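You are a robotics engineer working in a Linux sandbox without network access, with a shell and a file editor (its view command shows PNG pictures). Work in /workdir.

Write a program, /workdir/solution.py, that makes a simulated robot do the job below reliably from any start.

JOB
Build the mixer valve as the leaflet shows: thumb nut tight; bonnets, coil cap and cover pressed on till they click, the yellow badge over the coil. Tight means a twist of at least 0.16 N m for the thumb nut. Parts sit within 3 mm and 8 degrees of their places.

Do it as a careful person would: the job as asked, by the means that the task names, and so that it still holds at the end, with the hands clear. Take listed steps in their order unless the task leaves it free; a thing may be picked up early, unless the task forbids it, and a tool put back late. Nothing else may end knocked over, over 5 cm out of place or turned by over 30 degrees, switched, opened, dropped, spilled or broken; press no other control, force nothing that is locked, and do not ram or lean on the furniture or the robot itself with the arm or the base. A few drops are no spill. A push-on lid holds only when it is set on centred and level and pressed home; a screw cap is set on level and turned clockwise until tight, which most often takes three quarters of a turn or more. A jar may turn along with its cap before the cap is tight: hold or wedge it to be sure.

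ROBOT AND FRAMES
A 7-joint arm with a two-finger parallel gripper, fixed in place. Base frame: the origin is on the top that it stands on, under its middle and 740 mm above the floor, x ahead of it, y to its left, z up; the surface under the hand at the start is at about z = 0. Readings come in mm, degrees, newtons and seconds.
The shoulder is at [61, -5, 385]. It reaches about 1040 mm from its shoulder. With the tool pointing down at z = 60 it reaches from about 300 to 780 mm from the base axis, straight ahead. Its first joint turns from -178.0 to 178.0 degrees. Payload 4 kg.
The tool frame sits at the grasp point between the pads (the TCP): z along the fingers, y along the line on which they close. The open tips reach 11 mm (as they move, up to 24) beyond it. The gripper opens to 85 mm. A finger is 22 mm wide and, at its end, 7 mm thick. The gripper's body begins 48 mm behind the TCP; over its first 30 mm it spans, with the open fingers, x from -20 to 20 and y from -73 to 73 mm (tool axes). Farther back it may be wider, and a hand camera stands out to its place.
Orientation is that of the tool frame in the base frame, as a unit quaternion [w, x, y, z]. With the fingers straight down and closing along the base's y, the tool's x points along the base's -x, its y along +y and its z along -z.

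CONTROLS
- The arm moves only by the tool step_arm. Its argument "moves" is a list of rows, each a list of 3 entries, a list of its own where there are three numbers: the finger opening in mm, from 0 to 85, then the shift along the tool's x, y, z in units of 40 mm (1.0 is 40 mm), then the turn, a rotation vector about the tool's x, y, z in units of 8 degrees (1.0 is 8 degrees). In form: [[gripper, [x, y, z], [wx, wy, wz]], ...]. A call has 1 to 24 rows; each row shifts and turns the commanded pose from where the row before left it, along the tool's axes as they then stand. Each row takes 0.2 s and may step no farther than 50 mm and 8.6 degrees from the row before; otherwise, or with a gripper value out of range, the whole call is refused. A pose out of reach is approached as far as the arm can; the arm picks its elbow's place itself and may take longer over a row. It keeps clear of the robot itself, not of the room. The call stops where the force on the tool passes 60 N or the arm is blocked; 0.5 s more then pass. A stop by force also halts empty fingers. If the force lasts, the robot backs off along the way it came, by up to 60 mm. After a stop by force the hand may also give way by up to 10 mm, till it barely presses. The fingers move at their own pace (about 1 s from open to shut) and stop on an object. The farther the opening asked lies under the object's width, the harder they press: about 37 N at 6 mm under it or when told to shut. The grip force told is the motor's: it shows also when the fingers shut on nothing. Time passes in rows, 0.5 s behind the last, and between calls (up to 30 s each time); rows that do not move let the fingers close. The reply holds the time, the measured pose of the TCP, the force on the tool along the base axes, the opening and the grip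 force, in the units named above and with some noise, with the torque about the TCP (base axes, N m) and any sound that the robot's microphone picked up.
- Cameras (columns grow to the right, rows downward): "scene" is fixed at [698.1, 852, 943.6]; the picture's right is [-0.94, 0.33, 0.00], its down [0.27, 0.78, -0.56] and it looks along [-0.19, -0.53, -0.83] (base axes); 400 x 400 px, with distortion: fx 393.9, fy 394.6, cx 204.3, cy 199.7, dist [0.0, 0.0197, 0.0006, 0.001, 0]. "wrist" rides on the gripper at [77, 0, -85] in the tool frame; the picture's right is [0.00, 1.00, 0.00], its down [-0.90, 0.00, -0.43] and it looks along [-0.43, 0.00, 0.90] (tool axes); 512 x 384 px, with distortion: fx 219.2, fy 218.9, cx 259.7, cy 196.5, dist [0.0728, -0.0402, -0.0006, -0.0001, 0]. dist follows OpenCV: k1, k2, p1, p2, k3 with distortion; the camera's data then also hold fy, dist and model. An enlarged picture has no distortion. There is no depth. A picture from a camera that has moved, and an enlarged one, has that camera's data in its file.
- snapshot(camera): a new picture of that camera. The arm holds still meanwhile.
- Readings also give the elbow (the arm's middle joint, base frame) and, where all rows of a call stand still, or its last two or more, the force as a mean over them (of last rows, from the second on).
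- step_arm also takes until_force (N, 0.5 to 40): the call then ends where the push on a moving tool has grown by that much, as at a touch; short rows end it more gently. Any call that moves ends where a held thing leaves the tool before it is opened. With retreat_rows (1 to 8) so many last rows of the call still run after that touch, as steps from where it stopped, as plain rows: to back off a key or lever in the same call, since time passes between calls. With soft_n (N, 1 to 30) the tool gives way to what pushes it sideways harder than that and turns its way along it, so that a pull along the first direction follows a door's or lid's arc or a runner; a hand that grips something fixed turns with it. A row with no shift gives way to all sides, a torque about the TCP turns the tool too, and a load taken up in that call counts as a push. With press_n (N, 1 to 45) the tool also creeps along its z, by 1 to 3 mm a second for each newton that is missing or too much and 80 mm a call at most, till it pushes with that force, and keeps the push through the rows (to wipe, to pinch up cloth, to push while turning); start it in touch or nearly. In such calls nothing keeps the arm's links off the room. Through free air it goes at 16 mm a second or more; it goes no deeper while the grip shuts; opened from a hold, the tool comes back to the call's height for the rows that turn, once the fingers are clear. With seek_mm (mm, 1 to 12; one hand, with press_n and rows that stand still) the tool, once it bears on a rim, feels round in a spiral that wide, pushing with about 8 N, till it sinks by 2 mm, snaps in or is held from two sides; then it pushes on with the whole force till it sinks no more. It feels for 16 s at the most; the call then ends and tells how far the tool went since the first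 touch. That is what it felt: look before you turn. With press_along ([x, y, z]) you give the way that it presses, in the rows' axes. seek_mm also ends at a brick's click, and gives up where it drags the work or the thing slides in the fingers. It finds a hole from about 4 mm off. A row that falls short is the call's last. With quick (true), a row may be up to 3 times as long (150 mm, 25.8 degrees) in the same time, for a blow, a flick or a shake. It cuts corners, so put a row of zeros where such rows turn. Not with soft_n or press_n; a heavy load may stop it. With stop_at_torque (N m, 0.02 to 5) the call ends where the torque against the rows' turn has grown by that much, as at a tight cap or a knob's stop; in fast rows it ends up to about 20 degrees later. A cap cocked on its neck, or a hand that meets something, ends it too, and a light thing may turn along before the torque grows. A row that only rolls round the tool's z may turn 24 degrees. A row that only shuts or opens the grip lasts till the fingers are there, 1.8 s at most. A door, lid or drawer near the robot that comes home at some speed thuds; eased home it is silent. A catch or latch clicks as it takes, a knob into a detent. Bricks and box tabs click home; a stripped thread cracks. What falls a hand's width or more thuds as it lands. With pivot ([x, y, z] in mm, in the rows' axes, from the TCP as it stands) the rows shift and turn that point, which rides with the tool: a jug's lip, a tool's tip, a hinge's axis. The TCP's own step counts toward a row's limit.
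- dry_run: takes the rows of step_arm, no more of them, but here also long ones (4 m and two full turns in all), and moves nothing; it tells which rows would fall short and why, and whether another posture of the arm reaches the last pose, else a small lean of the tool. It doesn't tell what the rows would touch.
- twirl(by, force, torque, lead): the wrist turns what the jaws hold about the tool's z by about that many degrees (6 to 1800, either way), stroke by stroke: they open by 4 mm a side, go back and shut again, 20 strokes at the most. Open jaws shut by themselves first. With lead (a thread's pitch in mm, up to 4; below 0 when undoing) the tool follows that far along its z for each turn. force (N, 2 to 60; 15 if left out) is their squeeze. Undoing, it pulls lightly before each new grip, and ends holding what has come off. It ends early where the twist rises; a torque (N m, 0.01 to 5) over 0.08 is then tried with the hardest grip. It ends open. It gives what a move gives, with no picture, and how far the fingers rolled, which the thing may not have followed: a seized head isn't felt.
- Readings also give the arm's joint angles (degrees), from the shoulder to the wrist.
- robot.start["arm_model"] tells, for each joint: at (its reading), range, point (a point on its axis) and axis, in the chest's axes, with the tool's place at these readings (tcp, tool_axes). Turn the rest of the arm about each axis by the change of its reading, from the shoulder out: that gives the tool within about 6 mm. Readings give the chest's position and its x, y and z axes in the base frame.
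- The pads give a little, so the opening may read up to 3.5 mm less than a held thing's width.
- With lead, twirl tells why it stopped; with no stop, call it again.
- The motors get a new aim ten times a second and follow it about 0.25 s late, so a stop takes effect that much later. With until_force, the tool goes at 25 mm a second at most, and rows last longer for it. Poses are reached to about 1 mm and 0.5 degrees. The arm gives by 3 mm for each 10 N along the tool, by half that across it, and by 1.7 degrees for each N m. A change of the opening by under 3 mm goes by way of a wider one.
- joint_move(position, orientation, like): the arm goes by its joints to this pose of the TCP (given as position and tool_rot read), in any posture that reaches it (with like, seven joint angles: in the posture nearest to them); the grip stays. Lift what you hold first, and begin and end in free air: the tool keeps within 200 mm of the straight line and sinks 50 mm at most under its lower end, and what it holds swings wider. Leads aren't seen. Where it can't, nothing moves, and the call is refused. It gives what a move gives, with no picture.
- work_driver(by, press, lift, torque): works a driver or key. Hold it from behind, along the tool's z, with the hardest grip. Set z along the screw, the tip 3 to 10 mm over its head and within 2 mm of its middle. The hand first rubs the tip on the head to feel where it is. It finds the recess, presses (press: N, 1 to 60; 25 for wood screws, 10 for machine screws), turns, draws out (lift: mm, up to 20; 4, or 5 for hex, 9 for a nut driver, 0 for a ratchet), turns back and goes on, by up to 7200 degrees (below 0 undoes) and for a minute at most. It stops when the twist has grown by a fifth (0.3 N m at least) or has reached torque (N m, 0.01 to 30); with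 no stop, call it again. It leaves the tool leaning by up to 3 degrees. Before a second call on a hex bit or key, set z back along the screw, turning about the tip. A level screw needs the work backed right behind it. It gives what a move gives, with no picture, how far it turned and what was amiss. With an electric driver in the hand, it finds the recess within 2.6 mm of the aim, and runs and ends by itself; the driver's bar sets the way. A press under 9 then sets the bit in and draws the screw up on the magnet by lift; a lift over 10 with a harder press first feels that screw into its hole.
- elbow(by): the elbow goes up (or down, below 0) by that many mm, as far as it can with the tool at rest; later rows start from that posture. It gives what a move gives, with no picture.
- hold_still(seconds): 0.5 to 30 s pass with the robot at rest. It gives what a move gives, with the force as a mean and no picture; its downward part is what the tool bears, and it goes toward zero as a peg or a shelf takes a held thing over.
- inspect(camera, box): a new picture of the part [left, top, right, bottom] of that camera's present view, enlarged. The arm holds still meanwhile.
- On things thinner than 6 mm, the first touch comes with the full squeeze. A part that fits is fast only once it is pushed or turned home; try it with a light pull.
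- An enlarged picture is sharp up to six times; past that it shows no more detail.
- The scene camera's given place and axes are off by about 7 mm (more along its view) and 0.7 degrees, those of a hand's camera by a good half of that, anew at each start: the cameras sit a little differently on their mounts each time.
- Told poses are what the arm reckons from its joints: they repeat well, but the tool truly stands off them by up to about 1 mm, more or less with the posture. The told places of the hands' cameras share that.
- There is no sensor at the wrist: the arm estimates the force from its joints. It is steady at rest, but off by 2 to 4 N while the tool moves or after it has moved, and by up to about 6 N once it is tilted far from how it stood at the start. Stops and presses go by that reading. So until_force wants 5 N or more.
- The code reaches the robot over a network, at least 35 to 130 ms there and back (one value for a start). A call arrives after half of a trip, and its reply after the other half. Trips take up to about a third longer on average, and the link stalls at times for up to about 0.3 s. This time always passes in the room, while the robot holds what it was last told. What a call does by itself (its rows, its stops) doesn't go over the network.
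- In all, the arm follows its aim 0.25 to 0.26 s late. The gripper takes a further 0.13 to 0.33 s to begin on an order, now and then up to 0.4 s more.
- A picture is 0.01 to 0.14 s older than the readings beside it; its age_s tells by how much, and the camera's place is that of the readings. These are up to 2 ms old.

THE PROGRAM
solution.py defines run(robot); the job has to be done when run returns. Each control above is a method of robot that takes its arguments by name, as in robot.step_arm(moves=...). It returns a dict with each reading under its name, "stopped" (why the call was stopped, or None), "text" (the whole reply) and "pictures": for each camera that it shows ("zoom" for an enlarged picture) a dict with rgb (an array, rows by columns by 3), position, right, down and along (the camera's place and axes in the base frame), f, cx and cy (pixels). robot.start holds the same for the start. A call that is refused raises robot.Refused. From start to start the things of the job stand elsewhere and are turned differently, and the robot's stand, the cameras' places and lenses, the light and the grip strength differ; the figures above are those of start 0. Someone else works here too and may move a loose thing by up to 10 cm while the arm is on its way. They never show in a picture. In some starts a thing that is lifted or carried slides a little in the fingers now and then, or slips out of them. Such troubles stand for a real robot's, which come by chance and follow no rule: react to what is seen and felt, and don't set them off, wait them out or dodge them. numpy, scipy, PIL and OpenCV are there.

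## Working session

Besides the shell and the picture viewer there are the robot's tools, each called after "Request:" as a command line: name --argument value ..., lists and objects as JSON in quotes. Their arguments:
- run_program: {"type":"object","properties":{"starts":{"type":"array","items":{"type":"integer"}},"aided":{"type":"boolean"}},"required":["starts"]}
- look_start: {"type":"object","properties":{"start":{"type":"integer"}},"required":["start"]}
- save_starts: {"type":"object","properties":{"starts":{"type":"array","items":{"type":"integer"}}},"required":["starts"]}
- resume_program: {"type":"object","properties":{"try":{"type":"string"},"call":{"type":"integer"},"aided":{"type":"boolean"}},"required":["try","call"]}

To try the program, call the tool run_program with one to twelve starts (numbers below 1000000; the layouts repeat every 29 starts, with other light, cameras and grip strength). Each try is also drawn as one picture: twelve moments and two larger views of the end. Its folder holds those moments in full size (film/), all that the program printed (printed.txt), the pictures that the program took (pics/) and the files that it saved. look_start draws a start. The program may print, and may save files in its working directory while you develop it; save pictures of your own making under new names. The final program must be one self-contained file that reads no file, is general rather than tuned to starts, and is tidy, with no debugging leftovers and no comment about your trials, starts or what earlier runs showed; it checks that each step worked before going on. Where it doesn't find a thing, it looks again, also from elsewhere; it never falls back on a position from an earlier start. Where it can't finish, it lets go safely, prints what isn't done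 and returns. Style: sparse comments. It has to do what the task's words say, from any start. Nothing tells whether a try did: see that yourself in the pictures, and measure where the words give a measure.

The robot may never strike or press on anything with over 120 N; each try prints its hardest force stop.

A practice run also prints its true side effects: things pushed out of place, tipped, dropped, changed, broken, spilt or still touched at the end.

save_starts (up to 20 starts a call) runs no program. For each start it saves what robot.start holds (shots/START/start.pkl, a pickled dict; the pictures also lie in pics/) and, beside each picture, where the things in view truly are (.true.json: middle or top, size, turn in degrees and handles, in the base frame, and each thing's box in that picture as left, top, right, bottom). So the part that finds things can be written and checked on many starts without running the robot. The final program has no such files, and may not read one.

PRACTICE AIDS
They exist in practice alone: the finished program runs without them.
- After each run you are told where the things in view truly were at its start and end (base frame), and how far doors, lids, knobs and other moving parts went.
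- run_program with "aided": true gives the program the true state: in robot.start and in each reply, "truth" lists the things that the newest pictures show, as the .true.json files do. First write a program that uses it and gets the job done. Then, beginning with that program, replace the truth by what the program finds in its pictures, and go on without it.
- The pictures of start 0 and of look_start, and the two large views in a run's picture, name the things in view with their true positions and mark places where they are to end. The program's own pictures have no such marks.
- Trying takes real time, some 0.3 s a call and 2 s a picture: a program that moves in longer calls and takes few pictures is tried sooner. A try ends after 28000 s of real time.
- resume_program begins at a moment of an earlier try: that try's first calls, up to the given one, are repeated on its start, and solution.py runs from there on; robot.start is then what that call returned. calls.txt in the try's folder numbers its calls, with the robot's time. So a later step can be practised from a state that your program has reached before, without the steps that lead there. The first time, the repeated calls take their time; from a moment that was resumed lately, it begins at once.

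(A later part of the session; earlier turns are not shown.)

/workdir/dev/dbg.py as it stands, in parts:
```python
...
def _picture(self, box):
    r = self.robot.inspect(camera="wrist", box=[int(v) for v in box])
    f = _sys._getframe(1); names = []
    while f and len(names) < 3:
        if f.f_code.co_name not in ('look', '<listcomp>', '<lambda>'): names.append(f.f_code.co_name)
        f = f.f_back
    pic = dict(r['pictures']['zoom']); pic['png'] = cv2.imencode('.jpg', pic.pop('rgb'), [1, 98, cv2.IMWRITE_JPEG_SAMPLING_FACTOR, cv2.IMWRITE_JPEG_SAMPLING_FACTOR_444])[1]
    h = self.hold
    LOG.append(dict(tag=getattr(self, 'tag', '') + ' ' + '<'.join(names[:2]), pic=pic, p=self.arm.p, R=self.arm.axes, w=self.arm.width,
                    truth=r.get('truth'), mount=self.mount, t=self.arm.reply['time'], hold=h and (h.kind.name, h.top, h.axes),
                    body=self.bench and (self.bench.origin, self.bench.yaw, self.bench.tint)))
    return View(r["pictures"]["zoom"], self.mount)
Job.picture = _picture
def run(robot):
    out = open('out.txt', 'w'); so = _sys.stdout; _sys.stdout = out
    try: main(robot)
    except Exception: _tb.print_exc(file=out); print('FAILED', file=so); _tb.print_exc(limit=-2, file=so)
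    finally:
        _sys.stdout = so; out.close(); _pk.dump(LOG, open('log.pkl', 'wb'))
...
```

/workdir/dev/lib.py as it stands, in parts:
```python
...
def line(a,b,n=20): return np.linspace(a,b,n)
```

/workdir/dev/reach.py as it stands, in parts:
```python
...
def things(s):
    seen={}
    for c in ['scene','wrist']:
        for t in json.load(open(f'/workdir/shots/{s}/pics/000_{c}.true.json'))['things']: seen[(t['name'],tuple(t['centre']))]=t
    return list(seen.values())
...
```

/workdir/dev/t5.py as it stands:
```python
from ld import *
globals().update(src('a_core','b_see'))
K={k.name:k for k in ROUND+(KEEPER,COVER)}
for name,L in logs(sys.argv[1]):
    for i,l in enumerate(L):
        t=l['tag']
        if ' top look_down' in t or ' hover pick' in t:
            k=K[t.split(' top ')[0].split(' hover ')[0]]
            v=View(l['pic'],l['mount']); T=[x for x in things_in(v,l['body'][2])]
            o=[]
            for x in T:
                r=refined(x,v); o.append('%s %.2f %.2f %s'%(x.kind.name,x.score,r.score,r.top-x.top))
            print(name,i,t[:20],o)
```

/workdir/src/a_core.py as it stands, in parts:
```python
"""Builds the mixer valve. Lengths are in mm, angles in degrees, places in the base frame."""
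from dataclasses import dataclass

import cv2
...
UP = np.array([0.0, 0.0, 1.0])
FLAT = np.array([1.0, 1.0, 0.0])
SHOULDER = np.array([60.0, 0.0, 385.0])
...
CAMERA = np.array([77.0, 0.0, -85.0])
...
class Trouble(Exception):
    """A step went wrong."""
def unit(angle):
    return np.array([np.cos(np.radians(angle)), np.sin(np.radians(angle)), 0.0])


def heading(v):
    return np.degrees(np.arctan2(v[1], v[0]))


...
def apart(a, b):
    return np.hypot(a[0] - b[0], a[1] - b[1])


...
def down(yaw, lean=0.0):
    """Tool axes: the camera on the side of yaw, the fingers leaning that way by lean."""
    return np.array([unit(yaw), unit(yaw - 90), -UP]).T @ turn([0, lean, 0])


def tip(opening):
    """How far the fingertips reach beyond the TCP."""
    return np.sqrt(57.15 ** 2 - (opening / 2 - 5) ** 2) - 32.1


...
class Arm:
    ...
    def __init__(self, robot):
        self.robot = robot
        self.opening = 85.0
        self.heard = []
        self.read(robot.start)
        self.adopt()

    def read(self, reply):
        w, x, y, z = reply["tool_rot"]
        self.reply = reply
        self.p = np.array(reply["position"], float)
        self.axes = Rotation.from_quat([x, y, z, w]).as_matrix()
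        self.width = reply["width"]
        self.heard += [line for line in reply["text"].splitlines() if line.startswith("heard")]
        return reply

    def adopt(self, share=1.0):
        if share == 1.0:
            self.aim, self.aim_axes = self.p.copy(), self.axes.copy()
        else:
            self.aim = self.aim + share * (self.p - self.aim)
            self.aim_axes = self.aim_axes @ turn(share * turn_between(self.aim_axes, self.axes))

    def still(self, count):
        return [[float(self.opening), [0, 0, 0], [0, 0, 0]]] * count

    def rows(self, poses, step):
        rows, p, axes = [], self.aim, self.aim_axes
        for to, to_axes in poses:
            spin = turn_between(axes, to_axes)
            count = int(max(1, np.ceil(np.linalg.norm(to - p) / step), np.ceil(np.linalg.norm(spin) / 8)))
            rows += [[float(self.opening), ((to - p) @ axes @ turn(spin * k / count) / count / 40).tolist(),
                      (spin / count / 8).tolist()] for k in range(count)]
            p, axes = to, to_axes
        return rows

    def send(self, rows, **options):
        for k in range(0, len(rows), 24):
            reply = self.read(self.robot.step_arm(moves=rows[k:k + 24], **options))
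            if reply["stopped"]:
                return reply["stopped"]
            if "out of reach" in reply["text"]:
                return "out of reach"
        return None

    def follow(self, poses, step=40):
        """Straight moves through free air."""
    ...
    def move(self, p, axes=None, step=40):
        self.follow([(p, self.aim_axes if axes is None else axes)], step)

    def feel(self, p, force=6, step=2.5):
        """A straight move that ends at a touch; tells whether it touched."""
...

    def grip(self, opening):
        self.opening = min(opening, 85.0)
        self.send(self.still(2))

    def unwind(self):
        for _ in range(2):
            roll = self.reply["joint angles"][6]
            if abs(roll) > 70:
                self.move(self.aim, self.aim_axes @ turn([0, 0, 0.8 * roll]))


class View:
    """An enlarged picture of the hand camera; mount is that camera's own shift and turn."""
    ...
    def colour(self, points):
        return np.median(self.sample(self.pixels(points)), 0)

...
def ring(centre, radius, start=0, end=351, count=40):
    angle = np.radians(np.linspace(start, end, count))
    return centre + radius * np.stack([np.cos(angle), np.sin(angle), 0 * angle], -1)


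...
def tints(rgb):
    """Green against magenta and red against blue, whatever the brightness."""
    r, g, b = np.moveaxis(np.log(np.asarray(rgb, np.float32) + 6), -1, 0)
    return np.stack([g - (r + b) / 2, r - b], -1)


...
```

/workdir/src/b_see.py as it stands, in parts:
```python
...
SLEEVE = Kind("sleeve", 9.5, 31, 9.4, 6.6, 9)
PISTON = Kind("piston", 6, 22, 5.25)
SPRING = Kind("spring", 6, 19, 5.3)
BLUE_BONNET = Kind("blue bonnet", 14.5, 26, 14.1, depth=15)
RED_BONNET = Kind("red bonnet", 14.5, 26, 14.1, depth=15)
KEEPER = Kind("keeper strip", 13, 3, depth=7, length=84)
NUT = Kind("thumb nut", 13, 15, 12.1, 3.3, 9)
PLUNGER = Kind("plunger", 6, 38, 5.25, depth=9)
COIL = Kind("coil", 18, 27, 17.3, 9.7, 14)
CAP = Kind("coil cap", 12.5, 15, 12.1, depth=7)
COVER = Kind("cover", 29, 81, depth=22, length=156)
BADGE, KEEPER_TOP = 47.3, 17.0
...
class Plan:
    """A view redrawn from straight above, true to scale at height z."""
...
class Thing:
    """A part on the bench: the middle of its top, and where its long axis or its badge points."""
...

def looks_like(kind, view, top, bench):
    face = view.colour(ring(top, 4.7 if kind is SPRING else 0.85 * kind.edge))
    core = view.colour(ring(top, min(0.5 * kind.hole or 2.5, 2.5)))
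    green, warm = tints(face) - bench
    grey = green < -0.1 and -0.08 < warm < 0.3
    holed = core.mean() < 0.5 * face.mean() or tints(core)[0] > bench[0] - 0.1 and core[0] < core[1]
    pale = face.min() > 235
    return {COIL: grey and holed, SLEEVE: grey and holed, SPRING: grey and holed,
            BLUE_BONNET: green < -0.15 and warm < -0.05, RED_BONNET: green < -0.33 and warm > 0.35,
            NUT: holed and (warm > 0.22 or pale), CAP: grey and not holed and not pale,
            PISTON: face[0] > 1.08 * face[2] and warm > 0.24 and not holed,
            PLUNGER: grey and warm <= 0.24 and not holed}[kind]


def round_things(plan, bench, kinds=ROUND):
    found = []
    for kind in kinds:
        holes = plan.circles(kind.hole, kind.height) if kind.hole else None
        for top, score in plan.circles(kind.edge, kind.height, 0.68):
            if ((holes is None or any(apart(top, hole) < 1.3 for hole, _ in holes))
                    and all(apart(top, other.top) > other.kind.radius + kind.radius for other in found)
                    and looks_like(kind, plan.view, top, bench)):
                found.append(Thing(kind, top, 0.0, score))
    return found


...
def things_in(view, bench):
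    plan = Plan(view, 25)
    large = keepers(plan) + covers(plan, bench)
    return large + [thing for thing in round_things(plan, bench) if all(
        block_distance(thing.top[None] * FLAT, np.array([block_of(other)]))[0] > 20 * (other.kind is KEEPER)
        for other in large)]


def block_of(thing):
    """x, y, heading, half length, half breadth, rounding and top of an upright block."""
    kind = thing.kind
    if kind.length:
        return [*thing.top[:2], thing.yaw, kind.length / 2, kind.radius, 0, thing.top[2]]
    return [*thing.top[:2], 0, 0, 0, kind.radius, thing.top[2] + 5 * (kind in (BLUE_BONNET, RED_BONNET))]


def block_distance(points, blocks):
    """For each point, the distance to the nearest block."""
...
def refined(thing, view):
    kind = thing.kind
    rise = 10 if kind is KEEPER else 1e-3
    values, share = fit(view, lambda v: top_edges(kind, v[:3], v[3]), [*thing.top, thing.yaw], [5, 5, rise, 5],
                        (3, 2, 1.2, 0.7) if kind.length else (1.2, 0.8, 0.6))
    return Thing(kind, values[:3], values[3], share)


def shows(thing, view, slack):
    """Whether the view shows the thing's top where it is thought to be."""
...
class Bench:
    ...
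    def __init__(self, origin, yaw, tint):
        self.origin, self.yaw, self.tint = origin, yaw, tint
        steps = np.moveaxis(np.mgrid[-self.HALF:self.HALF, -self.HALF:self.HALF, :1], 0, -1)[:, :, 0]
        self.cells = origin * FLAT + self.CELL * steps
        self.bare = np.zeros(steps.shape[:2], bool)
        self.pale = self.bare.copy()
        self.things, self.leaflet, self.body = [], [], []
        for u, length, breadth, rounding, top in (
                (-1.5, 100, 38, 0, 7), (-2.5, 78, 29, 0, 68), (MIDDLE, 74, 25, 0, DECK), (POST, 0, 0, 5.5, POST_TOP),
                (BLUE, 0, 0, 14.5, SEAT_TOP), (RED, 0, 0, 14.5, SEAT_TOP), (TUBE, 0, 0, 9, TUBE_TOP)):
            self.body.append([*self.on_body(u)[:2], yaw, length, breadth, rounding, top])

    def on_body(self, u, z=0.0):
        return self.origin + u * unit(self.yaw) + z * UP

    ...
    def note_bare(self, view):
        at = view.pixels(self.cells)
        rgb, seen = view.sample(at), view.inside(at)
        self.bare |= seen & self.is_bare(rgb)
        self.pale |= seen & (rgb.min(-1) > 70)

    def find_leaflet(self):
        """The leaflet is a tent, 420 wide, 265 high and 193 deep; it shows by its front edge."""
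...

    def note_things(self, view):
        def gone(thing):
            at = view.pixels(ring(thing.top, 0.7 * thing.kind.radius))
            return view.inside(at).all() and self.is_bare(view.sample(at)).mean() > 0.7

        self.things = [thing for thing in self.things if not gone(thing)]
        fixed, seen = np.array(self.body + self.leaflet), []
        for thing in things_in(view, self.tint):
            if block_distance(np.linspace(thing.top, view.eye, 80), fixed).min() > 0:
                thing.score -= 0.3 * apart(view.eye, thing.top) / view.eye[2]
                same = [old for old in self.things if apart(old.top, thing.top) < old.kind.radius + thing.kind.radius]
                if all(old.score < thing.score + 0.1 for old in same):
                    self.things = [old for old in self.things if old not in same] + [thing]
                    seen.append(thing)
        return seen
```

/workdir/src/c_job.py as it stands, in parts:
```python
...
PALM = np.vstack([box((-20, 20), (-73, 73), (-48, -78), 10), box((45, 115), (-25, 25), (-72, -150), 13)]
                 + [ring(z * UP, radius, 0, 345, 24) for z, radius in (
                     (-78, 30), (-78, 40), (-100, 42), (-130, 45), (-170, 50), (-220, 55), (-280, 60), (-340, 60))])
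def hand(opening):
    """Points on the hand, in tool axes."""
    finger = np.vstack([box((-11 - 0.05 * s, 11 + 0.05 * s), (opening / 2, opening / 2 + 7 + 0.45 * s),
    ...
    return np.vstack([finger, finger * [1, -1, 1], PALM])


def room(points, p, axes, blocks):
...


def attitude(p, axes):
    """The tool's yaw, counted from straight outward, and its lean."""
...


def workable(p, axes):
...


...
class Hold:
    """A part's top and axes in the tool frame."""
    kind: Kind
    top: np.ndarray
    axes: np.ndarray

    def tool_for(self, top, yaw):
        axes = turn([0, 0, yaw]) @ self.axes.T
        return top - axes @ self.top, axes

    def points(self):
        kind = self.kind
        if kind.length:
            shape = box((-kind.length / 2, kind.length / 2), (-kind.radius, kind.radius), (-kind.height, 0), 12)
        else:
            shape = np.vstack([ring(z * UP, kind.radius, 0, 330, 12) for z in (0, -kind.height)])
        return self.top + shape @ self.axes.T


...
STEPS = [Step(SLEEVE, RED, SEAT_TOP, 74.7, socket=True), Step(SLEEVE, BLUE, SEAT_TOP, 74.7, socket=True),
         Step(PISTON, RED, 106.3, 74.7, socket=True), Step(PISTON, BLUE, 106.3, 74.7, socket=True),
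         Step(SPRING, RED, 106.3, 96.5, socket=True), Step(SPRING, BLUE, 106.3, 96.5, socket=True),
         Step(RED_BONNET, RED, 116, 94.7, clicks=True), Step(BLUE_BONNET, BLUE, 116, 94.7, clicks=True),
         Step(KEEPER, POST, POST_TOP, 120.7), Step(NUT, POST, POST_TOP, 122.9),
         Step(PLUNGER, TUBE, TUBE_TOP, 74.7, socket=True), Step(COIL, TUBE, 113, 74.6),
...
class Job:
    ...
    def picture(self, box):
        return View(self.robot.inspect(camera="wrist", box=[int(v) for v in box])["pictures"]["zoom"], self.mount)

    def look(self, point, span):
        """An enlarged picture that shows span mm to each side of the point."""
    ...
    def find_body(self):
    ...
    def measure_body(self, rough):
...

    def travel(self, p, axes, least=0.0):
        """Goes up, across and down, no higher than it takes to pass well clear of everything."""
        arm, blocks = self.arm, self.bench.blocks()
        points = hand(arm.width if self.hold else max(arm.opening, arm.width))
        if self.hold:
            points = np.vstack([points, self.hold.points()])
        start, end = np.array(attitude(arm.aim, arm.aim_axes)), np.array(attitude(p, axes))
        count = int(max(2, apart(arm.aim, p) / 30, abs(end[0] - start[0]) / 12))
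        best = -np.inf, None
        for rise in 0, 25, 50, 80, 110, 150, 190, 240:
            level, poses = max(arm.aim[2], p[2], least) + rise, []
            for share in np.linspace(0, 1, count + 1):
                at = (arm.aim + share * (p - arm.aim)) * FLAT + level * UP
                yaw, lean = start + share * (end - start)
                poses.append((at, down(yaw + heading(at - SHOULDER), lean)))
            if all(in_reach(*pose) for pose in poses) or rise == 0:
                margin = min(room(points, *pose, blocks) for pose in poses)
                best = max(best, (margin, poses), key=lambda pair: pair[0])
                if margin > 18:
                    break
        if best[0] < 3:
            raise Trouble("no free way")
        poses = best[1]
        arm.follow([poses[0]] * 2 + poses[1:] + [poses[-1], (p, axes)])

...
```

View /workdir/pics/m.png

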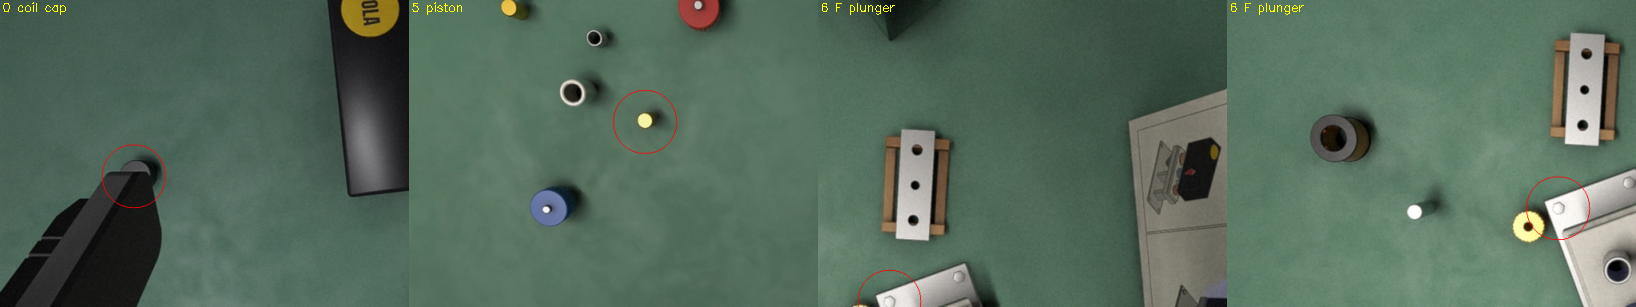

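View /workdir/pics/m2.png

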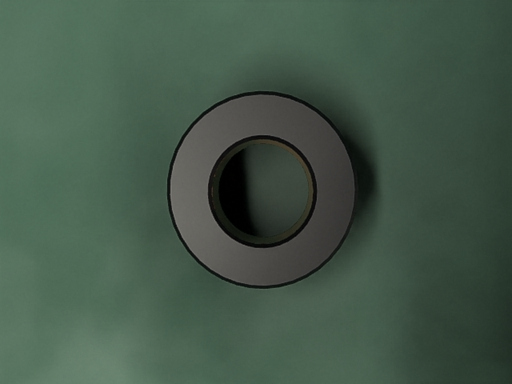

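```bash
cd /workdir && python - <<'E'
s=open('src/b_see.py').read()
i=s.index('def looks_like('); j=s.index('def round_things(')
s=s[:i]+'''def looks_like(kind, view, top, bench):
    face = view.colour(ring(top, 4.7 if kind is SPRING else 0.8 * kind.edge))
    core = view.colour(ring(top, 2.5))
    green, warm = tints(face) - bench
    grey, glaring = green < -0.1 and -0.08 < warm < 0.3, face.min() > 235
    solid = 0.6 < core.mean() / (face.mean() + 1) < 1.6 and abs(tints(core) - tints(face))[0] < 0.08
    return {COIL: grey, SLEEVE: grey, SPRING: grey and not solid, CAP: grey and solid and not glaring,
            BLUE_BONNET: green < -0.15 and warm < -0.05, RED_BONNET: green < -0.33 and warm > 0.35,
            NUT: warm > 0.22 or glaring, PISTON: solid and face[0] > 1.08 * face[2] and warm > 0.24,
            PLUNGER: solid and grey and warm <= 0.24}[kind]


'''+s[j:]
s=s.replace("        return [*thing.top[:2], thing.yaw, kind.length / 2, kind.radius, 0, thing.top[2]]",
"""        on_rest = kind is KEEPER and 10 < thing.top[2] < 25
        return [*thing.top[:2], thing.yaw, kind.length / 2, 28 if on_rest else kind.radius, 0, thing.top[2]]""")
s=s.replace("[0] > 20 * (other.kind is KEEPER)\n        for other in large)]","[0] > 4 for other in large)]")
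s=s.replace("            if block_distance(np.linspace(thing.top, view.eye, 80), fixed).min() > 0:","            if block_distance(np.vstack([np.linspace(thing.top, view.eye, 80), thing.top * FLAT]), fixed).min() > 1:")
s=s.replace('''    if kind.length:
        again = refined(thing, view)
        return again.score > 0.4 and np.linalg.norm(again.top - thing.top) < slack + 1
    circles = Plan(view, thing.top[2]).circles(kind.edge, thing.top[2], 0.5)
    return any(apart(top, thing.top) < slack for top, _ in circles)
''','''    marks = {COVER: [(BADGE, 20)], KEEPER: [(-27, 4.3), (27, 4.3)]}.get(kind, [(0, kind.edge)])
    plan = Plan(view, thing.top[2])
    return all(any(apart(at, thing.top + u * unit(thing.yaw)) < slack for at, _ in plan.circles(radius, plan.z))
               for u, radius in marks)
''')
s=s.replace('''    def note_things(self, view):''','''    def bears(self, points):
        """Whether there is bench under all these points."""
        cells = np.round((points - self.origin)[:, :2] / self.CELL).astype(int) + self.HALF
        return self.extent[tuple(np.clip(cells, 0, 2 * self.HALF - 1).T)].all()

    def note_things(self, view):''')
s=s.replace('''        self.pale |= seen & (rgb.min(-1) > 70)
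''','''        self.pale |= seen & (rgb.min(-1) > 70)
        self.extent = ndimage.distance_transform_edt(ndimage.distance_transform_edt(~self.bare) < 10) > 16
''').replace("        self.pale = self.bare.copy()\n","        self.pale, self.extent = self.bare.copy(), self.bare.copy()\n")
open('src/b_see.py','w').write(s)

s=open('src/a_core.py').read()
s=s.replace('''    def rows(self, poses, step):''','''    def rows(self, poses, step, swing=8):''').replace("np.ceil(np.linalg.norm(spin) / 8)))","np.ceil(np.linalg.norm(spin) / swing)))")
s=s.replace('''    def send(self''','''    def can_follow(self, poses):
        return "fall short" not in self.robot.dry_run(moves=self.rows(poses, 1000, 180))["text"]

    def send(self''')
s=s.replace('''        self.heard += [line for line in reply["text"].splitlines() if line.startswith("heard")]
        return reply
''','''        return self.listen(reply)

    def listen(self, reply):
        self.heard += " ".join(line for line in reply["text"].splitlines() if line.startswith("heard"))
        return reply
''').replace("self.heard = []",'self.heard = ""')
s=s.replace('''    def grip(self''','''    def press(self, force, rows=2, **options):
        self.send(self.still(rows), press_n=force, press_along=(-self.aim_axes[2]).tolist(), **options)
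        self.adopt()

    def grip(self''')
open('src/a_core.py','w').write(s)

s=open('src/c_job.py').read()
s=s.replace('''        return View(self.robot.inspect(camera="wrist", box=[int(v) for v in box])["pictures"]["zoom"], self.mount)''','''        reply = self.arm.listen(self.robot.inspect(camera="wrist", box=[int(v) for v in box]))
        return View(reply["pictures"]["zoom"], self.mount)''')
s=s[:s.index('    def travel(')]+'''    def route(self, p, axes):
        """A way up, across and down, no higher than it takes to pass well clear of everything."""
        arm, blocks = self.arm, self.bench.blocks()
        points = np.vstack([hand(arm.width), self.hold.points()]) if self.hold else hand(max(arm.opening, arm.width))
        start, end = np.array(attitude(arm.aim, arm.aim_axes)), np.array(attitude(p, axes))
        count = int(np.clip(max(apart(arm.aim, p) / 30, abs(end[0] - start[0]) / 12), 2, 16))
        tight = []
        for rise in 0, 25, 50, 80, 110, 150, 190, 240:
            poses = []
            for share in np.linspace(0, 1, count + 1):
                at = (arm.aim + share * (p - arm.aim)) * FLAT + (max(arm.aim[2], p[2]) + rise) * UP
                yaw, lean = start + share * (end - start)
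                poses.append((at, down(yaw + heading(at - SHOULDER), lean)))
            margin = min(room(points, *pose, blocks) for pose in poses)
            poses = [poses[0]] + poses + [poses[-1], (p, axes)]
            if margin > 18 and arm.can_follow(poses):
                return poses
            if 4 < margin <= 18:
                tight.insert(0, poses)
        return next((poses for poses in tight if arm.can_follow(poses)), None)

    def try_travel(self, p, axes):
        poses = self.route(p, axes)
        if poses:
            self.arm.follow(poses)
        return bool(poses)

    def travel(self, p, axes):
        if not self.try_travel(p, axes):
            if not (self.try_travel(self.bench.on_body(0, 330), down(self.bench.yaw)) and self.try_travel(p, axes)):
                raise Trouble("there is no free way for the hand")

    def overlook(self, spot):
        """Brings the camera high over the spot, as nearly as the arm reaches."""
        yaw, far = heading(spot - SHOULDER), np.clip(apart(spot, SHOULDER), 290, 860)
        axes = down(yaw, np.interp(far, [260, 400, 720, 860], [0, 20, 20, 40]))
        self.travel(SHOULDER * FLAT + far * unit(yaw) + 440 * UP - axes @ CAMERA, axes)

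    def survey(self, aside=0):
        bench, views = self.bench, []
        self.arm.opening = 85
        for u in -245, -50, 145, 335:
            row = bench.on_body(u) + aside * unit(bench.yaw + 90)
            self.overlook(row - 50 * unit(bench.yaw))
            views += [self.look(row + side * unit(bench.yaw + 90), 130) for side in (-120, 120)]
        for view in views:
            bench.note_bare(view)
        if not bench.leaflet:
            bench.find_leaflet()
        for view in views:
            bench.note_things(view)

    def search(self, kind, near):
        bench = self.bench
        for attempt in range(5):
            known = [thing for thing in bench.things if thing.kind is kind]
            if known:
                return max(known, key=lambda thing: thing.score)
            if attempt == 0 and near is not None:
                self.overlook(near - 50 * unit(heading(near - SHOULDER)))
                bench.note_things(self.look(near, 135))
            elif attempt < 4:
                self.survey((0, 0, 110, -110)[attempt])
        raise Trouble(f"no {kind.name} is to be seen")

    def placing(self, hold, step):
        """The tool's pose with the part's foot at height 0 over its place, if it can be put on from this hold."""
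        bench, kind = self.bench, hold.kind
        if abs(hold.offset) > 25 or hold.skew or kind is NUT and hold.axes[2, 2] > -0.999:
            return None
        for spin in (0, 180) if kind is KEEPER else (0,):
            p, axes = hold.tool_for(bench.on_body(step.u, kind.height), bench.yaw + spin)
            if workable(p + step.seated * UP, axes) and workable(p + (step.rim + 20) * UP, axes):
                return p, axes
        return None

    def grasps(self, thing, step):
        """The ways to take the thing, the best first: cost, hold, the thing's heading in it, and the opening."""
        kind = thing.kind
        blocks, own = self.bench.blocks(thing), np.array([block_of(thing)])
        turns = [(thing.yaw, flip) for flip in (0, 180)] if kind.length else [
            (heading(thing.top - SHOULDER) + spin, 0) for spin in range(-120, 121, 15)]
        shifts = product((0, -20, 20, -40, 40, -55, 55), (0, 12, -12, 22, -22)) if kind is COVER else [(0, 0)]
        wide = 85 if kind is COVER else 2 * kind.radius + 16
        hands, ways = {opening: hand(opening) for opening in (wide, wide - 7)}, []
        for (yaw, flip), (offset, skew), lean in product(turns, shifts, (0, 10, -10, 20, -20, 30, -30, 40, 50)):
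            axes = down(flip, lean)
            depth = min(kind.depth, thing.top[2] - 1 - 11 * abs(axes[2, 0]))
            hold = Hold(kind, (depth * UP - offset * unit(0)) @ axes + tip(2 * kind.radius) * UP, axes.T, offset, skew)
            p, axes = hold.tool_at(thing.top, yaw)
            if depth < min(0.8 * kind.depth, kind.height - 1.5) or not workable(p, axes):
                continue
            cost = (abs(lean) / 10 + abs(attitude(p, axes)[0]) / 60 + abs(offset) / 15 + abs(skew) / 6
                    + 14 * (self.placing(hold, step) is None))
            for opening, points in hands.items():
                margin = min(room(points, p, axes, blocks), room(PALM, p, axes, own) + 6)
                crowding = max(14 - margin, 0) ** 2 / 15 + 30 * (margin < 1.5)
                ways.append((cost + crowding + (wide - opening) / 7 * (1 + abs(skew)), hold, yaw, opening))
        return sorted(ways, key=lambda way: way[0])

    def look_down(self, point, yaw, lean, span):
        """A picture from straight above the point."""
        points, blocks = hand(self.arm.opening), self.bench.blocks()
        for height, slant in product((190, 230, 280), (min(lean, 25), min(lean, 25) - 15, 30, 45)):
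            axes = down(yaw, slant)
            p = point + (height + (span > 80) * 50) * UP - axes @ CAMERA
            if slant > -12 and workable(p, axes) and room(points, p, axes, blocks) > 15 and self.try_travel(p, axes):
                return self.look(point, span)
        self.overlook(point)
        return self.look(point, span)

    def pick(self, step):
        kind, arm, bench = step.kind, self.arm, self.bench
        span, near = 18 + max(kind.radius, kind.length / 2), None
        for _ in range(6):
            thing = self.search(kind, near)
            near, ways = thing.top, self.grasps(thing, step)
            if not ways:
                raise Trouble(f"the {kind.name} is out of reach")
            _, hold, yaw, arm.opening = ways[0]
            p, axes = hold.tool_at(thing.top, yaw)
            self.tag = kind.name + ' top'
            view = self.look_down(thing.top, heading(axes[:, 1]) + 90, attitude(p, axes)[1], span)
            bench.things.remove(thing)
            seen = [other for other in bench.note_things(view) if other.kind is kind and apart(other.top, near) < 10]
            if not seen:
                print('NOT THERE AT TOP', kind.name)
                continue
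            thing, exact = seen[0], refined(seen[0], view)
            thing.top, thing.yaw = exact.top, exact.yaw
            for cost, hold, yaw, arm.opening in self.grasps(thing, step)[:30]:
                p, axes = hold.tool_at(thing.top, yaw)
                poses = self.route(p + (kind.depth + 30) * UP, axes)
                if poses and arm.can_follow(poses + [(p, axes)]):
                    break
                print('   cannot', np.round(attitude(p, axes)), bool(poses))
            else:
                raise Trouble(f"the {kind.name} is out of reach")
            arm.follow(poses)
            self.tag = kind.name + ' hover'
            view = self.look(thing.top, span)
            print(kind.name, thing.top, np.round(attitude(p, axes)), hold.offset, hold.skew, 'cost %.1f' % cost)
            bench.things.remove(thing)
            if not shows(thing, view, 2.5):
                print('NOT THERE AT HOVER')
                continue
            opening = arm.opening
            arm.move(p + (kind.depth + 4) * UP, step=20)
            arm.feel(p, 8, 5)
            arm.grip(0)
            if abs(arm.width - 2 * kind.radius + 1) > 3:
                print('MISSED', arm.width)
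                arm.grip(opening)
                arm.move(p + 60 * UP)
                continue
            if kind is KEEPER and thing.top[2] > 10:
                bench.body.append(block_of(thing))
            if not hold.skew:
                hold.top = (thing.top - arm.p) @ arm.axes * [1, 0, 1]
            self.hold = hold
            self.tag = kind.name + ' gripped'
            self.see_hold()
            arm.move(p + 40 * UP, step=20)
            self.tag = kind.name + ' lifted'
            self.see_hold()
            return
        raise Trouble(f"the {kind.name} could not be picked up")

    def see_hold(self):
        arm, kind = self.arm, self.hold.kind
        top = arm.p + arm.axes @ self.hold.top
        view = self.look(top - kind.height / 3 * UP, 15 + max(kind.radius, kind.length / 2))
        if arm.width < 2 * kind.radius - 4:
            self.hold = None
            self.tag = 'LOST'
            arm.opening = 85
            self.overlook(arm.p - 50 * unit(self.bench.yaw))
            self.survey()
            raise Trouble('lost ' + kind.name + arm.heard)
        return view

    def foot(self):
        arm, hold = self.arm, self.hold
        return (arm.p + arm.axes @ hold.top)[2] - hold.kind.height - self.bench.origin[2]

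    def let_go(self):
        arm, kind = self.arm, self.hold.kind
        arm.grip(2 * kind.radius + (26 if kind is COVER else 14))
        self.hold = None
        arm.move(arm.aim + (kind.depth + 30) * UP, step=20)

    def set_down(self, step):
        """Stands the held part on a free spot from which it can be taken well."""
        arm, bench, hold = self.arm, self.bench, self.hold
        kind, blocks = hold.kind, bench.blocks()
        points = np.vstack([hand(min(2 * kind.radius + 20, 85)), hold.points()])
        here, ways = arm.p + arm.axes @ hold.top, []
        for spot in bench.cells[::6, ::6][bench.extent[::6, ::6]]:
            outward, far = heading(spot - SHOULDER), apart(spot, SHOULDER)
            for yaw in outward + np.array([0, 45, -45, 120, -120]):
                top = spot + kind.height * UP
                p, axes = hold.tool_for(top, yaw)
                if 360 < far < (760 if kind is COVER else 640) and workable(p, axes):
                    ways.append((apart(spot, here) + abs(yaw - outward), top, yaw, p, axes))
        for _, top, yaw, p, axes in sorted(ways, key=lambda way: way[0]):
            if (bench.bears(p + hold.points() @ axes.T) and room(points, p, axes, blocks) > 22
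                    and self.try_travel(p + 15 * UP, axes)):
                arm.feel(p - 6 * UP)
                print('   set down', top, yaw, self.foot())
                self.let_go()
                bench.things.append(Thing(kind, top, yaw, 1.5))
                return
        raise Trouble(f"there is no room to put the {kind.name} down")

    def sink(self, base, end):
        """Lowers the part's foot to that height, past light touches; tells whether it got there."""
        for _ in range(4):
            before = self.foot()
            touched = self.arm.feel(base + end * UP)
            print('   down', touched, round(self.foot(), 1), round(end, 1), self.arm.reply['contact_force'], self.arm.width, self.arm.heard)
            if not touched or self.foot() < end + 2.5:
                return True
            if self.foot() > before - 1:
                break
        return False

    def place(self, step):
        kind, arm, bench, hold = step.kind, self.arm, self.bench, self.hold
        base, axes = self.placing(hold, step)
        self.travel(base + (max(step.rim, 120) + 20) * UP, axes)
        arm.move(base + (step.rim + 4) * UP, step=20)
        self.tag = kind.name + ' over'
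        self.see_hold()
        end = 128.5 if kind is NUT else step.seated + 0.5 if step.clicks else step.seated - 1
        if step.socket:
            end = max(end, step.rim + 1.5 + 11 * abs(axes[2, 0]) + kind.depth - kind.height)
        arm.heard = ""
        if kind is COVER:
            arm.feel(base + 85 * UP, 6, 5)
        if not self.sink(base, end):
            arm.press(8, seek_mm=4)
            print('   SEEK', round(self.foot(), 1), (arm.p - base)[:2], arm.reply['text'].splitlines()[-1][:70])
            base = arm.aim * FLAT + base[2] * UP
            if self.foot() > end + 2.5 and not self.sink(base, end):
                raise Trouble('does not go in')
        if step.clicks:
            for force in 17, 24:
                if "snap" not in arm.heard:
                    arm.press(force, 8)
                    print('   press', round(self.foot(), 1), arm.reply['contact_force'], arm.heard)
            if "snap" not in arm.heard:
                print('NO SNAP')
        if kind is NUT:
            for _ in range(6):
                reply = arm.read(self.robot.twirl(by=720, force=15, torque=0.24, lead=1.0))
                if reply["stopped"]:
                    print('   twirl', _, round(self.foot(), 1), reply['text'].splitlines()[-3:])
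                    break
            arm.adopt()
        self.let_go()
        arm.unwind()
        top = bench.on_body(step.u, step.seated + kind.height)
        bench.body.append(block_of(Thing(kind, top, bench.yaw)))
        self.tag = kind.name + ' done'
        view = self.look_down(top, bench.yaw, 0, 30 + kind.length / 2.4)
        if not shows(Thing(kind, top, bench.yaw), view, 2.5):
            print('   NOT DONE')

    def build(self):
        self.measure_body(self.find_body())
        self.tag = 'survey'
        for aside in 0, 110, -110:
            self.survey(aside)
            if not Counter(step.kind for step in STEPS) - Counter(thing.kind for thing in self.bench.things):
                break
        print(self.bench.origin, self.bench.yaw, self.mount, len(self.bench.things), len(self.bench.leaflet), aside)
        for step in STEPS:
            for _ in range(3):
                self.pick(step)
                if self.placing(self.hold, step):
                    break
                self.set_down(step)
            self.place(step)
'''
s=s.replace('''    axes: np.ndarray

    def tool_for''','''    axes: np.ndarray
    offset: float = 0.0
    skew: float = 0.0

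    def tool_at(self, top, yaw):
        """The pose for taking the part, which swings round by skew as the fingers shut."""
        swing = self.offset * (unit(yaw) - unit(yaw + self.skew))
        return self.tool_for(top + swing, yaw + self.skew)

    def tool_for''')
open('src/c_job.py','w').write(s)
s=open('src/a_core.py').read()
s=s.replace("from dataclasses import dataclass\n","from collections import Counter\nfrom dataclasses import dataclass\nfrom itertools import product\n")
open('src/a_core.py','w').write(s)
s=open('dev/dbg.py').read()
s=s.replace('r = self.robot.inspect(camera="wrist", box=[int(v) for v in box])','r = self.arm.listen(self.robot.inspect(camera="wrist", box=[int(v) for v in box]))')
s=s.replace("def run(robot):\n","""class _Spy:
    def __init__(s, robot): s._r = robot; s._f = open('spy.txt', 'w'); s._n = 0
    def __getattr__(s, name):
        x = getattr(s._r, name)
        if name in ('start', 'Refused'): return x
        def call(**kw):
            r = x(**kw); s._n += 1
            keep = [l for l in r['text'].splitlines() if not l.startswith(('chest', 'tool_rot', 'wrist_torque', 'truth')) and len(l) < 400]
            print(s._n, name, {k: (len(v) if k == 'moves' else v) for k, v in kw.items()}, ' | '.join(keep), file=s._f, flush=True)
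            return r
        return call
def run(robot):
    robot = _Spy(robot)
""")
s=s.replace("print('FAILED', file=so); _tb.print_exc(limit=-2, file=so)","print('FAILED', repr(_sys.exc_info()[1]), file=so)")
open('dev/dbg.py','w').write(s)
E
./mk dev/dbg.py; cd dev; python t7.py '01[23]*'; python t5.py '013_start[27]' | awk '{print}' | grep -c '\[\]'
```

```text
012_start24 14 err 0.82 1.53 missed []
012_start3 14 err 2.13 2.54 missed []
013_start0 12 err 0.68 1.24 missed ['red bonnet', 'coil cap']
013_start10 14 err 1.52 2.09 missed []
013_start18 14 err 1.78 3.21 missed []
013_start2 14 err 0.75 1.59 missed []
013_start5 14 err 0.86 1.47 missed []
013_start6 14 err 0.96 1.81 missed []
013_start7 14 err 1.62 2.58 missed []
1
```

Request:
run_program --starts '[8,18,4,19,12,13,14,15]' --aided true

```text
start 8: the program ran to its end; ended at 20 s after 14 calls; force stops 0; side effects: none; picture: runs/014_start8/film.png
truly, at the start (base frame, mm): ceramic sleeve middle [543.0, 214.0, 16.0], turned -146.0 degrees; flow piston middle [276.0, 173.0, 11.0], turned -169.0 degrees; piston spring middle [344.0, 194.0, 10.0], turned -175.0 degrees; ceramic sleeve middle [419.0, 200.0, 16.0], turned -124.0 degrees; flow piston middle [444.0, 121.0, 11.0], turned -103.0 degrees; piston spring middle [371.0, 120.0, 10.0], turned -133.0 degrees; keeper strip middle [639.0, 390.0, 16.0], turned -121.0 degrees; solenoid plunger middle [613.0, 305.0, 19.0], turned -104.0 degrees; copper coil middle [525.0, 495.0, 14.0], turned -141.0 degrees; blue bonnet middle [385.0, 43.0, 16.0], turned -171.0 degrees; red bonnet middle [454.0, 53.0, 16.0], turned -159.0 degrees; thumb nut middle [522.0, 401.0, 8.0], turned -131.0 degrees; coil cap middle [613.0,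 548.0, 8.0], turned -113.0 degrees; valve cover middle [783.0, 376.0, 41.0], turned -133.0 degrees; leaflet middle [754.0, 109.0, 133.0], turned -131.0 degrees
truly, at the end (base frame, mm): ceramic sleeve middle [543.0, 214.0, 16.0], turned -146.0 degrees; flow piston middle [276.0, 173.0, 11.0], turned -169.0 degrees; piston spring middle [344.0, 194.0, 10.0], turned -175.0 degrees; ceramic sleeve middle [419.0, 200.0, 16.0], turned -124.0 degrees; flow piston middle [444.0, 121.0, 11.0], turned -103.0 degrees; piston spring middle [371.0, 120.0, 10.0], turned -133.0 degrees; keeper strip middle [639.0, 390.0, 16.0], turned -121.0 degrees; solenoid plunger middle [613.0, 305.0, 19.0], turned -104.0 degrees; copper coil middle [525.0, 495.0, 14.0], turned -141.0 degrees; blue bonnet middle [385.0, 43.0, 16.0], turned -171.0 degrees; red bonnet middle [454.0, 53.0, 16.0], turned -159.0 degrees; thumb nut middle [522.0, 401.0, 8.0], turned -131.0 degrees; coil cap middle [613.0, 548.0, 8.0], turned -113.0 degrees; valve cover middle [783.0, 376.0, 41.0], turned -133.0 degrees; keeper rest middle [639.0, 390.0, 7.0], turned -121.0 degrees; leaflet middle [754.0, 109.0, 133.0], turned -131.0 degrees
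FAILED Trouble('out of reach')

start 18: the program ran to its end; ended at 312 s after 281 calls; force stops 0; side effects: none; picture: runs/014_start18/film.png
truly, at the start (base frame, mm): ceramic sleeve middle [462.0, 146.0, 16.0], turned -153.0 degrees; flow piston middle [407.0, 144.0, 11.0], turned -161.0 degrees; piston spring middle [308.0, 86.0, 10.0], turned -164.0 degrees; ceramic sleeve middle [330.0, -2.0, 16.0], turned 148.0 degrees; flow piston middle [313.0, 50.0, 11.0], turned 158.0 degrees; piston spring middle [366.0, -58.0, 10.0], turned 148.0 degrees; keeper strip middle [671.0, -47.0, 16.0], turned 150.0 degrees; solenoid plunger middle [663.0, 18.0, 19.0], turned 170.0 degrees; copper coil middle [764.0, 45.0, 14.0], turned 164.0 degrees; blue bonnet middle [247.0, 162.0, 16.0], turned 160.0 degrees; red bonnet middle [200.0, -80.0, 16.0], turned -158.0 degrees; thumb nut middle [550.0, 80.0, 8.0], turned 158.0 degrees; coil cap middle [876.0, 32.0, 8.0], turned -147.0 degrees; valve cover middle [823.0, -143.0, 41.0], turned 151.0 degrees
truly, at the end (base frame, mm): keeper strip middle [476.0, -14.0, 122.0], turned 180.0 degrees; solenoid plunger middle [663.0, 18.0, 19.0], turned 170.0 degrees; copper coil middle [764.0, 45.0, 14.0], turned 164.0 degrees; blue bonnet middle [502.0, -15.0, 110.0], turned 119.0 degrees; red bonnet middle [448.0, -15.0, 110.0], turned -129.0 degrees; thumb nut middle [513.0, 94.0, 8.0], turned -22.0 degrees; coil cap middle [876.0, 32.0, 8.0], turned -147.0 degrees; valve cover middle [823.0, -143.0, 41.0], turned 151.0 degrees; keeper rest middle [671.0, -47.0, 7.0], turned 150.0 degrees
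FAILED Trouble('lost thumb nut')

start 4: the program ran to its end; ended at 617 s after 386 calls; force stops 0; side effects: none; picture: runs/014_start4/film.png
truly, at the start (base frame, mm): ceramic sleeve middle [428.0, 186.0, 16.0], turned -138.0 degrees; flow piston middle [468.0, 196.0, 11.0], turned -148.0 degrees; piston spring middle [377.0, 247.0, 10.0], turned -112.0 degrees; ceramic sleeve middle [559.0, 110.0, 16.0], turned -159.0 degrees; flow piston middle [469.0, 55.0, 11.0], turned -109.0 degrees; piston spring middle [366.0, 113.0, 10.0], turned -123.0 degrees; keeper strip middle [710.0, 307.0, 16.0], turned -135.0 degrees; solenoid plunger middle [575.0, 348.0, 19.0], turned -128.0 degrees; copper coil middle [564.0, 429.0, 14.0], turned -125.0 degrees; blue bonnet middle [299.0, 27.0, 16.0], turned -139.0 degrees; red bonnet middle [408.0, 140.0, 16.0], turned -118.0 degrees; thumb nut middle [520.0, 300.0, 8.0], turned -153.0 degrees; coil cap middle [696.0, 509.0, 8.0], turned -149.0 degrees; valve cover middle [869.0, 424.0, 41.0], turned -104.0 degrees
truly, at the end (base frame, mm): valve cover middle [576.0, 202.0, 107.0], turned -135.0 degrees; leaflet middle [763.0, 50.0, 133.0], turned -116.0 degrees; keeper rest middle [710.0, 307.0, 7.0], turned -136.0 degrees

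start 19: the program ran to its end; ended at 612 s after 428 calls; force stops 0; side effects: none; picture: runs/014_start19/film.png
truly, at the start (base frame, mm): ceramic sleeve middle [507.0, 232.0, 16.0], turned -123.0 degrees; flow piston middle [424.0, 215.0, 11.0], turned -154.0 degrees; piston spring middle [441.0, 158.0, 10.0], turned -132.0 degrees; ceramic sleeve middle [467.0, 96.0, 16.0], turned -159.0 degrees; flow piston middle [417.0, 107.0, 11.0], turned -112.0 degrees; piston spring middle [386.0, -22.0, 10.0], turned -143.0 degrees; keeper strip middle [726.0, 314.0, 16.0], turned -115.0 degrees; solenoid plunger middle [707.0, 402.0, 19.0], turned -171.0 degrees; copper coil middle [570.0, 440.0, 14.0], turned -127.0 degrees; blue bonnet middle [334.0, 91.0, 16.0], turned -97.0 degrees; red bonnet middle [381.0, 134.0, 16.0], turned -111.0 degrees; thumb nut middle [624.0, 318.0, 8.0], turned -121.0 degrees; coil cap middle [678.0, 371.0, 8.0], turned -161.0 degrees; valve cover middle [865.0, 434.0, 41.0], turned -104.0 degrees; leaflet middle [633.0, -27.0, 133.0], turned -124.0 degrees
truly, at the end (base frame, mm): valve cover middle [576.0, 202.0, 107.0], turned -135.0 degrees; leaflet middle [633.0, -27.0, 133.0], turned -124.0 degrees; keeper rest middle [726.0, 314.0, 7.0], turned -115.0 degrees

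start 12: the program ran to its end; ended at 627 s after 385 calls; force stops 0; side effects: none; picture: runs/014_start12/film.png
truly, at the start (base frame, mm): ceramic sleeve middle [412.0, 255.0, 16.0], turned -146.0 degrees; flow piston middle [369.0, 112.0, 11.0], turned -126.0 degrees; piston spring middle [446.0, 101.0, 10.0], turned -161.0 degrees; ceramic sleeve middle [484.0, 275.0, 16.0], turned -105.0 degrees; flow piston middle [420.0, 210.0, 11.0], turned -132.0 degrees; piston spring middle [399.0, 77.0, 10.0], turned -102.0 degrees; keeper strip middle [737.0, 285.0, 16.0], turned -128.0 degrees; solenoid plunger middle [624.0, 356.0, 19.0], turned -150.0 degrees; copper coil middle [555.0, 401.0, 14.0], turned -114.0 degrees; blue bonnet middle [470.0, 67.0, 16.0], turned -129.0 degrees; red bonnet middle [385.0, -34.0, 16.0], turned -121.0 degrees; thumb nut middle [687.0, 208.0, 8.0], turned -167.0 degrees; coil cap middle [688.0, 495.0, 8.0], turned -130.0 degrees; valve cover middle [847.0, 419.0, 41.0], turned -111.0 degrees
truly, at the end (base frame, mm): valve cover middle [576.0, 202.0, 107.0], turned -135.0 degrees; leaflet middle [798.0, 116.0, 133.0], turned -133.0 degrees; keeper rest middle [736.0, 285.0, 7.0], turned -128.0 degrees

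start 13: the program ran to its end; ended at 242 s after 214 calls; force stops 0; side effects: none; picture: runs/014_start13/film.png
truly, at the start (base frame, mm): ceramic sleeve middle [504.0, 35.0, 16.0], turned -106.0 degrees; flow piston middle [401.0, 195.0, 11.0], turned -111.0 degrees; piston spring middle [493.0, 78.0, 10.0], turned -106.0 degrees; ceramic sleeve middle [441.0, 175.0, 16.0], turned -97.0 degrees; flow piston middle [528.0, 95.0, 11.0], turned -165.0 degrees; piston spring middle [328.0, 125.0, 10.0], turned -110.0 degrees; keeper strip middle [729.0, 281.0, 16.0], turned -130.0 degrees; solenoid plunger middle [685.0, 329.0, 19.0], turned -97.0 degrees; copper coil middle [555.0, 409.0, 14.0], turned -168.0 degrees; blue bonnet middle [297.0, 55.0, 16.0], turned -163.0 degrees; red bonnet middle [482.0, -13.0, 16.0], turned -137.0 degrees; thumb nut middle [600.0, 311.0, 8.0], turned -149.0 degrees; coil cap middle [781.0, 476.0, 8.0], turned -137.0 degrees; valve cover middle [842.0, 400.0, 41.0], turned -121.0 degrees; keeper rest middle [729.0, 281.0, 7.0], turned -130.0 degrees
truly, at the end (base frame, mm): ceramic sleeve middle [578.0, 202.0, 90.0], turned -79.0 degrees; flow piston middle [578.0, 202.0, 85.0], turned -109.0 degrees; piston spring middle [578.0, 203.0, 106.0], turned -70.0 degrees; keeper strip middle [729.0, 281.0, 16.0], turned -130.0 degrees; solenoid plunger middle [685.0, 329.0, 19.0], turned -97.0 degrees; copper coil middle [555.0, 409.0, 14.0], turned -168.0 degrees; blue bonnet middle [134.0, 31.0, 15.0], turned -81.0 degrees; red bonnet middle [540.0, 165.0, 110.0], turned -90.0 degrees; thumb nut middle [600.0, 311.0, 8.0], turned -149.0 degrees; coil cap middle [781.0, 476.0, 8.0], turned -137.0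 degrees; valve cover middle [842.0, 400.0, 41.0], turned -121.0 degrees; keeper rest middle [729.0, 281.0, 7.0], turned -130.0 degrees; leaflet middle [827.0, 124.0, 133.0], turned -128.0 degrees
FAILED Trouble('stopped in row 13: the held thing left the tool; the commanded pose is now the measured one')

start 14: the program ran to its end; ended at 642 s after 403 calls; force stops 0; side effects: none; picture: runs/014_start14/film.png
truly, at the start (base frame, mm): ceramic sleeve middle [434.0, 139.0, 16.0], turned -165.0 degrees; flow piston middle [412.0, 232.0, 11.0], turned -158.0 degrees; piston spring middle [433.0, -39.0, 10.0], turned -102.0 degrees; ceramic sleeve middle [507.0, 61.0, 16.0], turned -122.0 degrees; flow piston middle [538.0, 86.0, 11.0], turned -160.0 degrees; piston spring middle [505.0, -49.0, 10.0], turned -153.0 degrees; keeper strip middle [758.0, 227.0, 16.0], turned -168.0 degrees; solenoid plunger middle [627.0, 302.0, 19.0], turned -164.0 degrees; copper coil middle [648.0, 499.0, 14.0], turned -102.0 degrees; blue bonnet middle [479.0, -9.0, 16.0], turned -125.0 degrees; red bonnet middle [351.0, -59.0, 16.0], turned -103.0 degrees; thumb nut middle [672.0, 325.0, 8.0], turned -135.0 degrees; coil cap middle [723.0, 414.0, 8.0], turned -130.0 degrees; valve cover middle [834.0, 381.0, 41.0], turned -138.0 degrees; keeper rest middle [758.0, 227.0, 7.0], turned -168.0 degrees; leaflet middle [860.0, 96.0, 133.0], turned -133.0 degrees
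truly, at the end (base frame, mm): valve cover middle [576.0, 202.0, 107.0], turned -135.0 degrees; keeper rest middle [758.0, 227.0, 7.0], turned -168.0 degrees; leaflet middle [860.0, 96.0, 133.0], turned -133.0 degrees

start 15: the program ran to its end; ended at 607 s after 381 calls; force stops 0; side effects: none; picture: runs/014_start15/film.png
truly, at the start (base frame, mm): ceramic sleeve middle [458.0, 195.0, 16.0], turned -134.0 degrees; flow piston middle [434.0, 80.0, 11.0], turned -164.0 degrees; piston spring middle [449.0, -34.0, 10.0], turned -138.0 degrees; ceramic sleeve middle [514.0, 243.0, 16.0], turned -142.0 degrees; flow piston middle [549.0, 103.0, 11.0], turned -163.0 degrees; piston spring middle [486.0, 8.0, 10.0], turned -150.0 degrees; keeper strip middle [721.0, 285.0, 16.0], turned -147.0 degrees; solenoid plunger middle [571.0, 333.0, 19.0], turned -161.0 degrees; copper coil middle [713.0, 424.0, 14.0], turned -165.0 degrees; blue bonnet middle [364.0, 129.0, 16.0], turned -148.0 degrees; red bonnet middle [268.0, 48.0, 16.0], turned -169.0 degrees; thumb nut middle [613.0, 371.0, 8.0], turned -161.0 degrees; coil cap middle [624.0, 441.0, 8.0], turned -140.0 degrees; valve cover middle [825.0, 408.0, 41.0], turned -142.0 degrees; leaflet middle [727.0, 15.0, 133.0], turned -123.0 degrees
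truly, at the end (base frame, mm): valve cover middle [576.0, 202.0, 107.0], turned -135.0 degrees; leaflet middle [727.0, 15.0, 133.0], turned -123.0 degrees; keeper rest middle [721.0, 285.0, 7.0], turned -147.0 degrees
```

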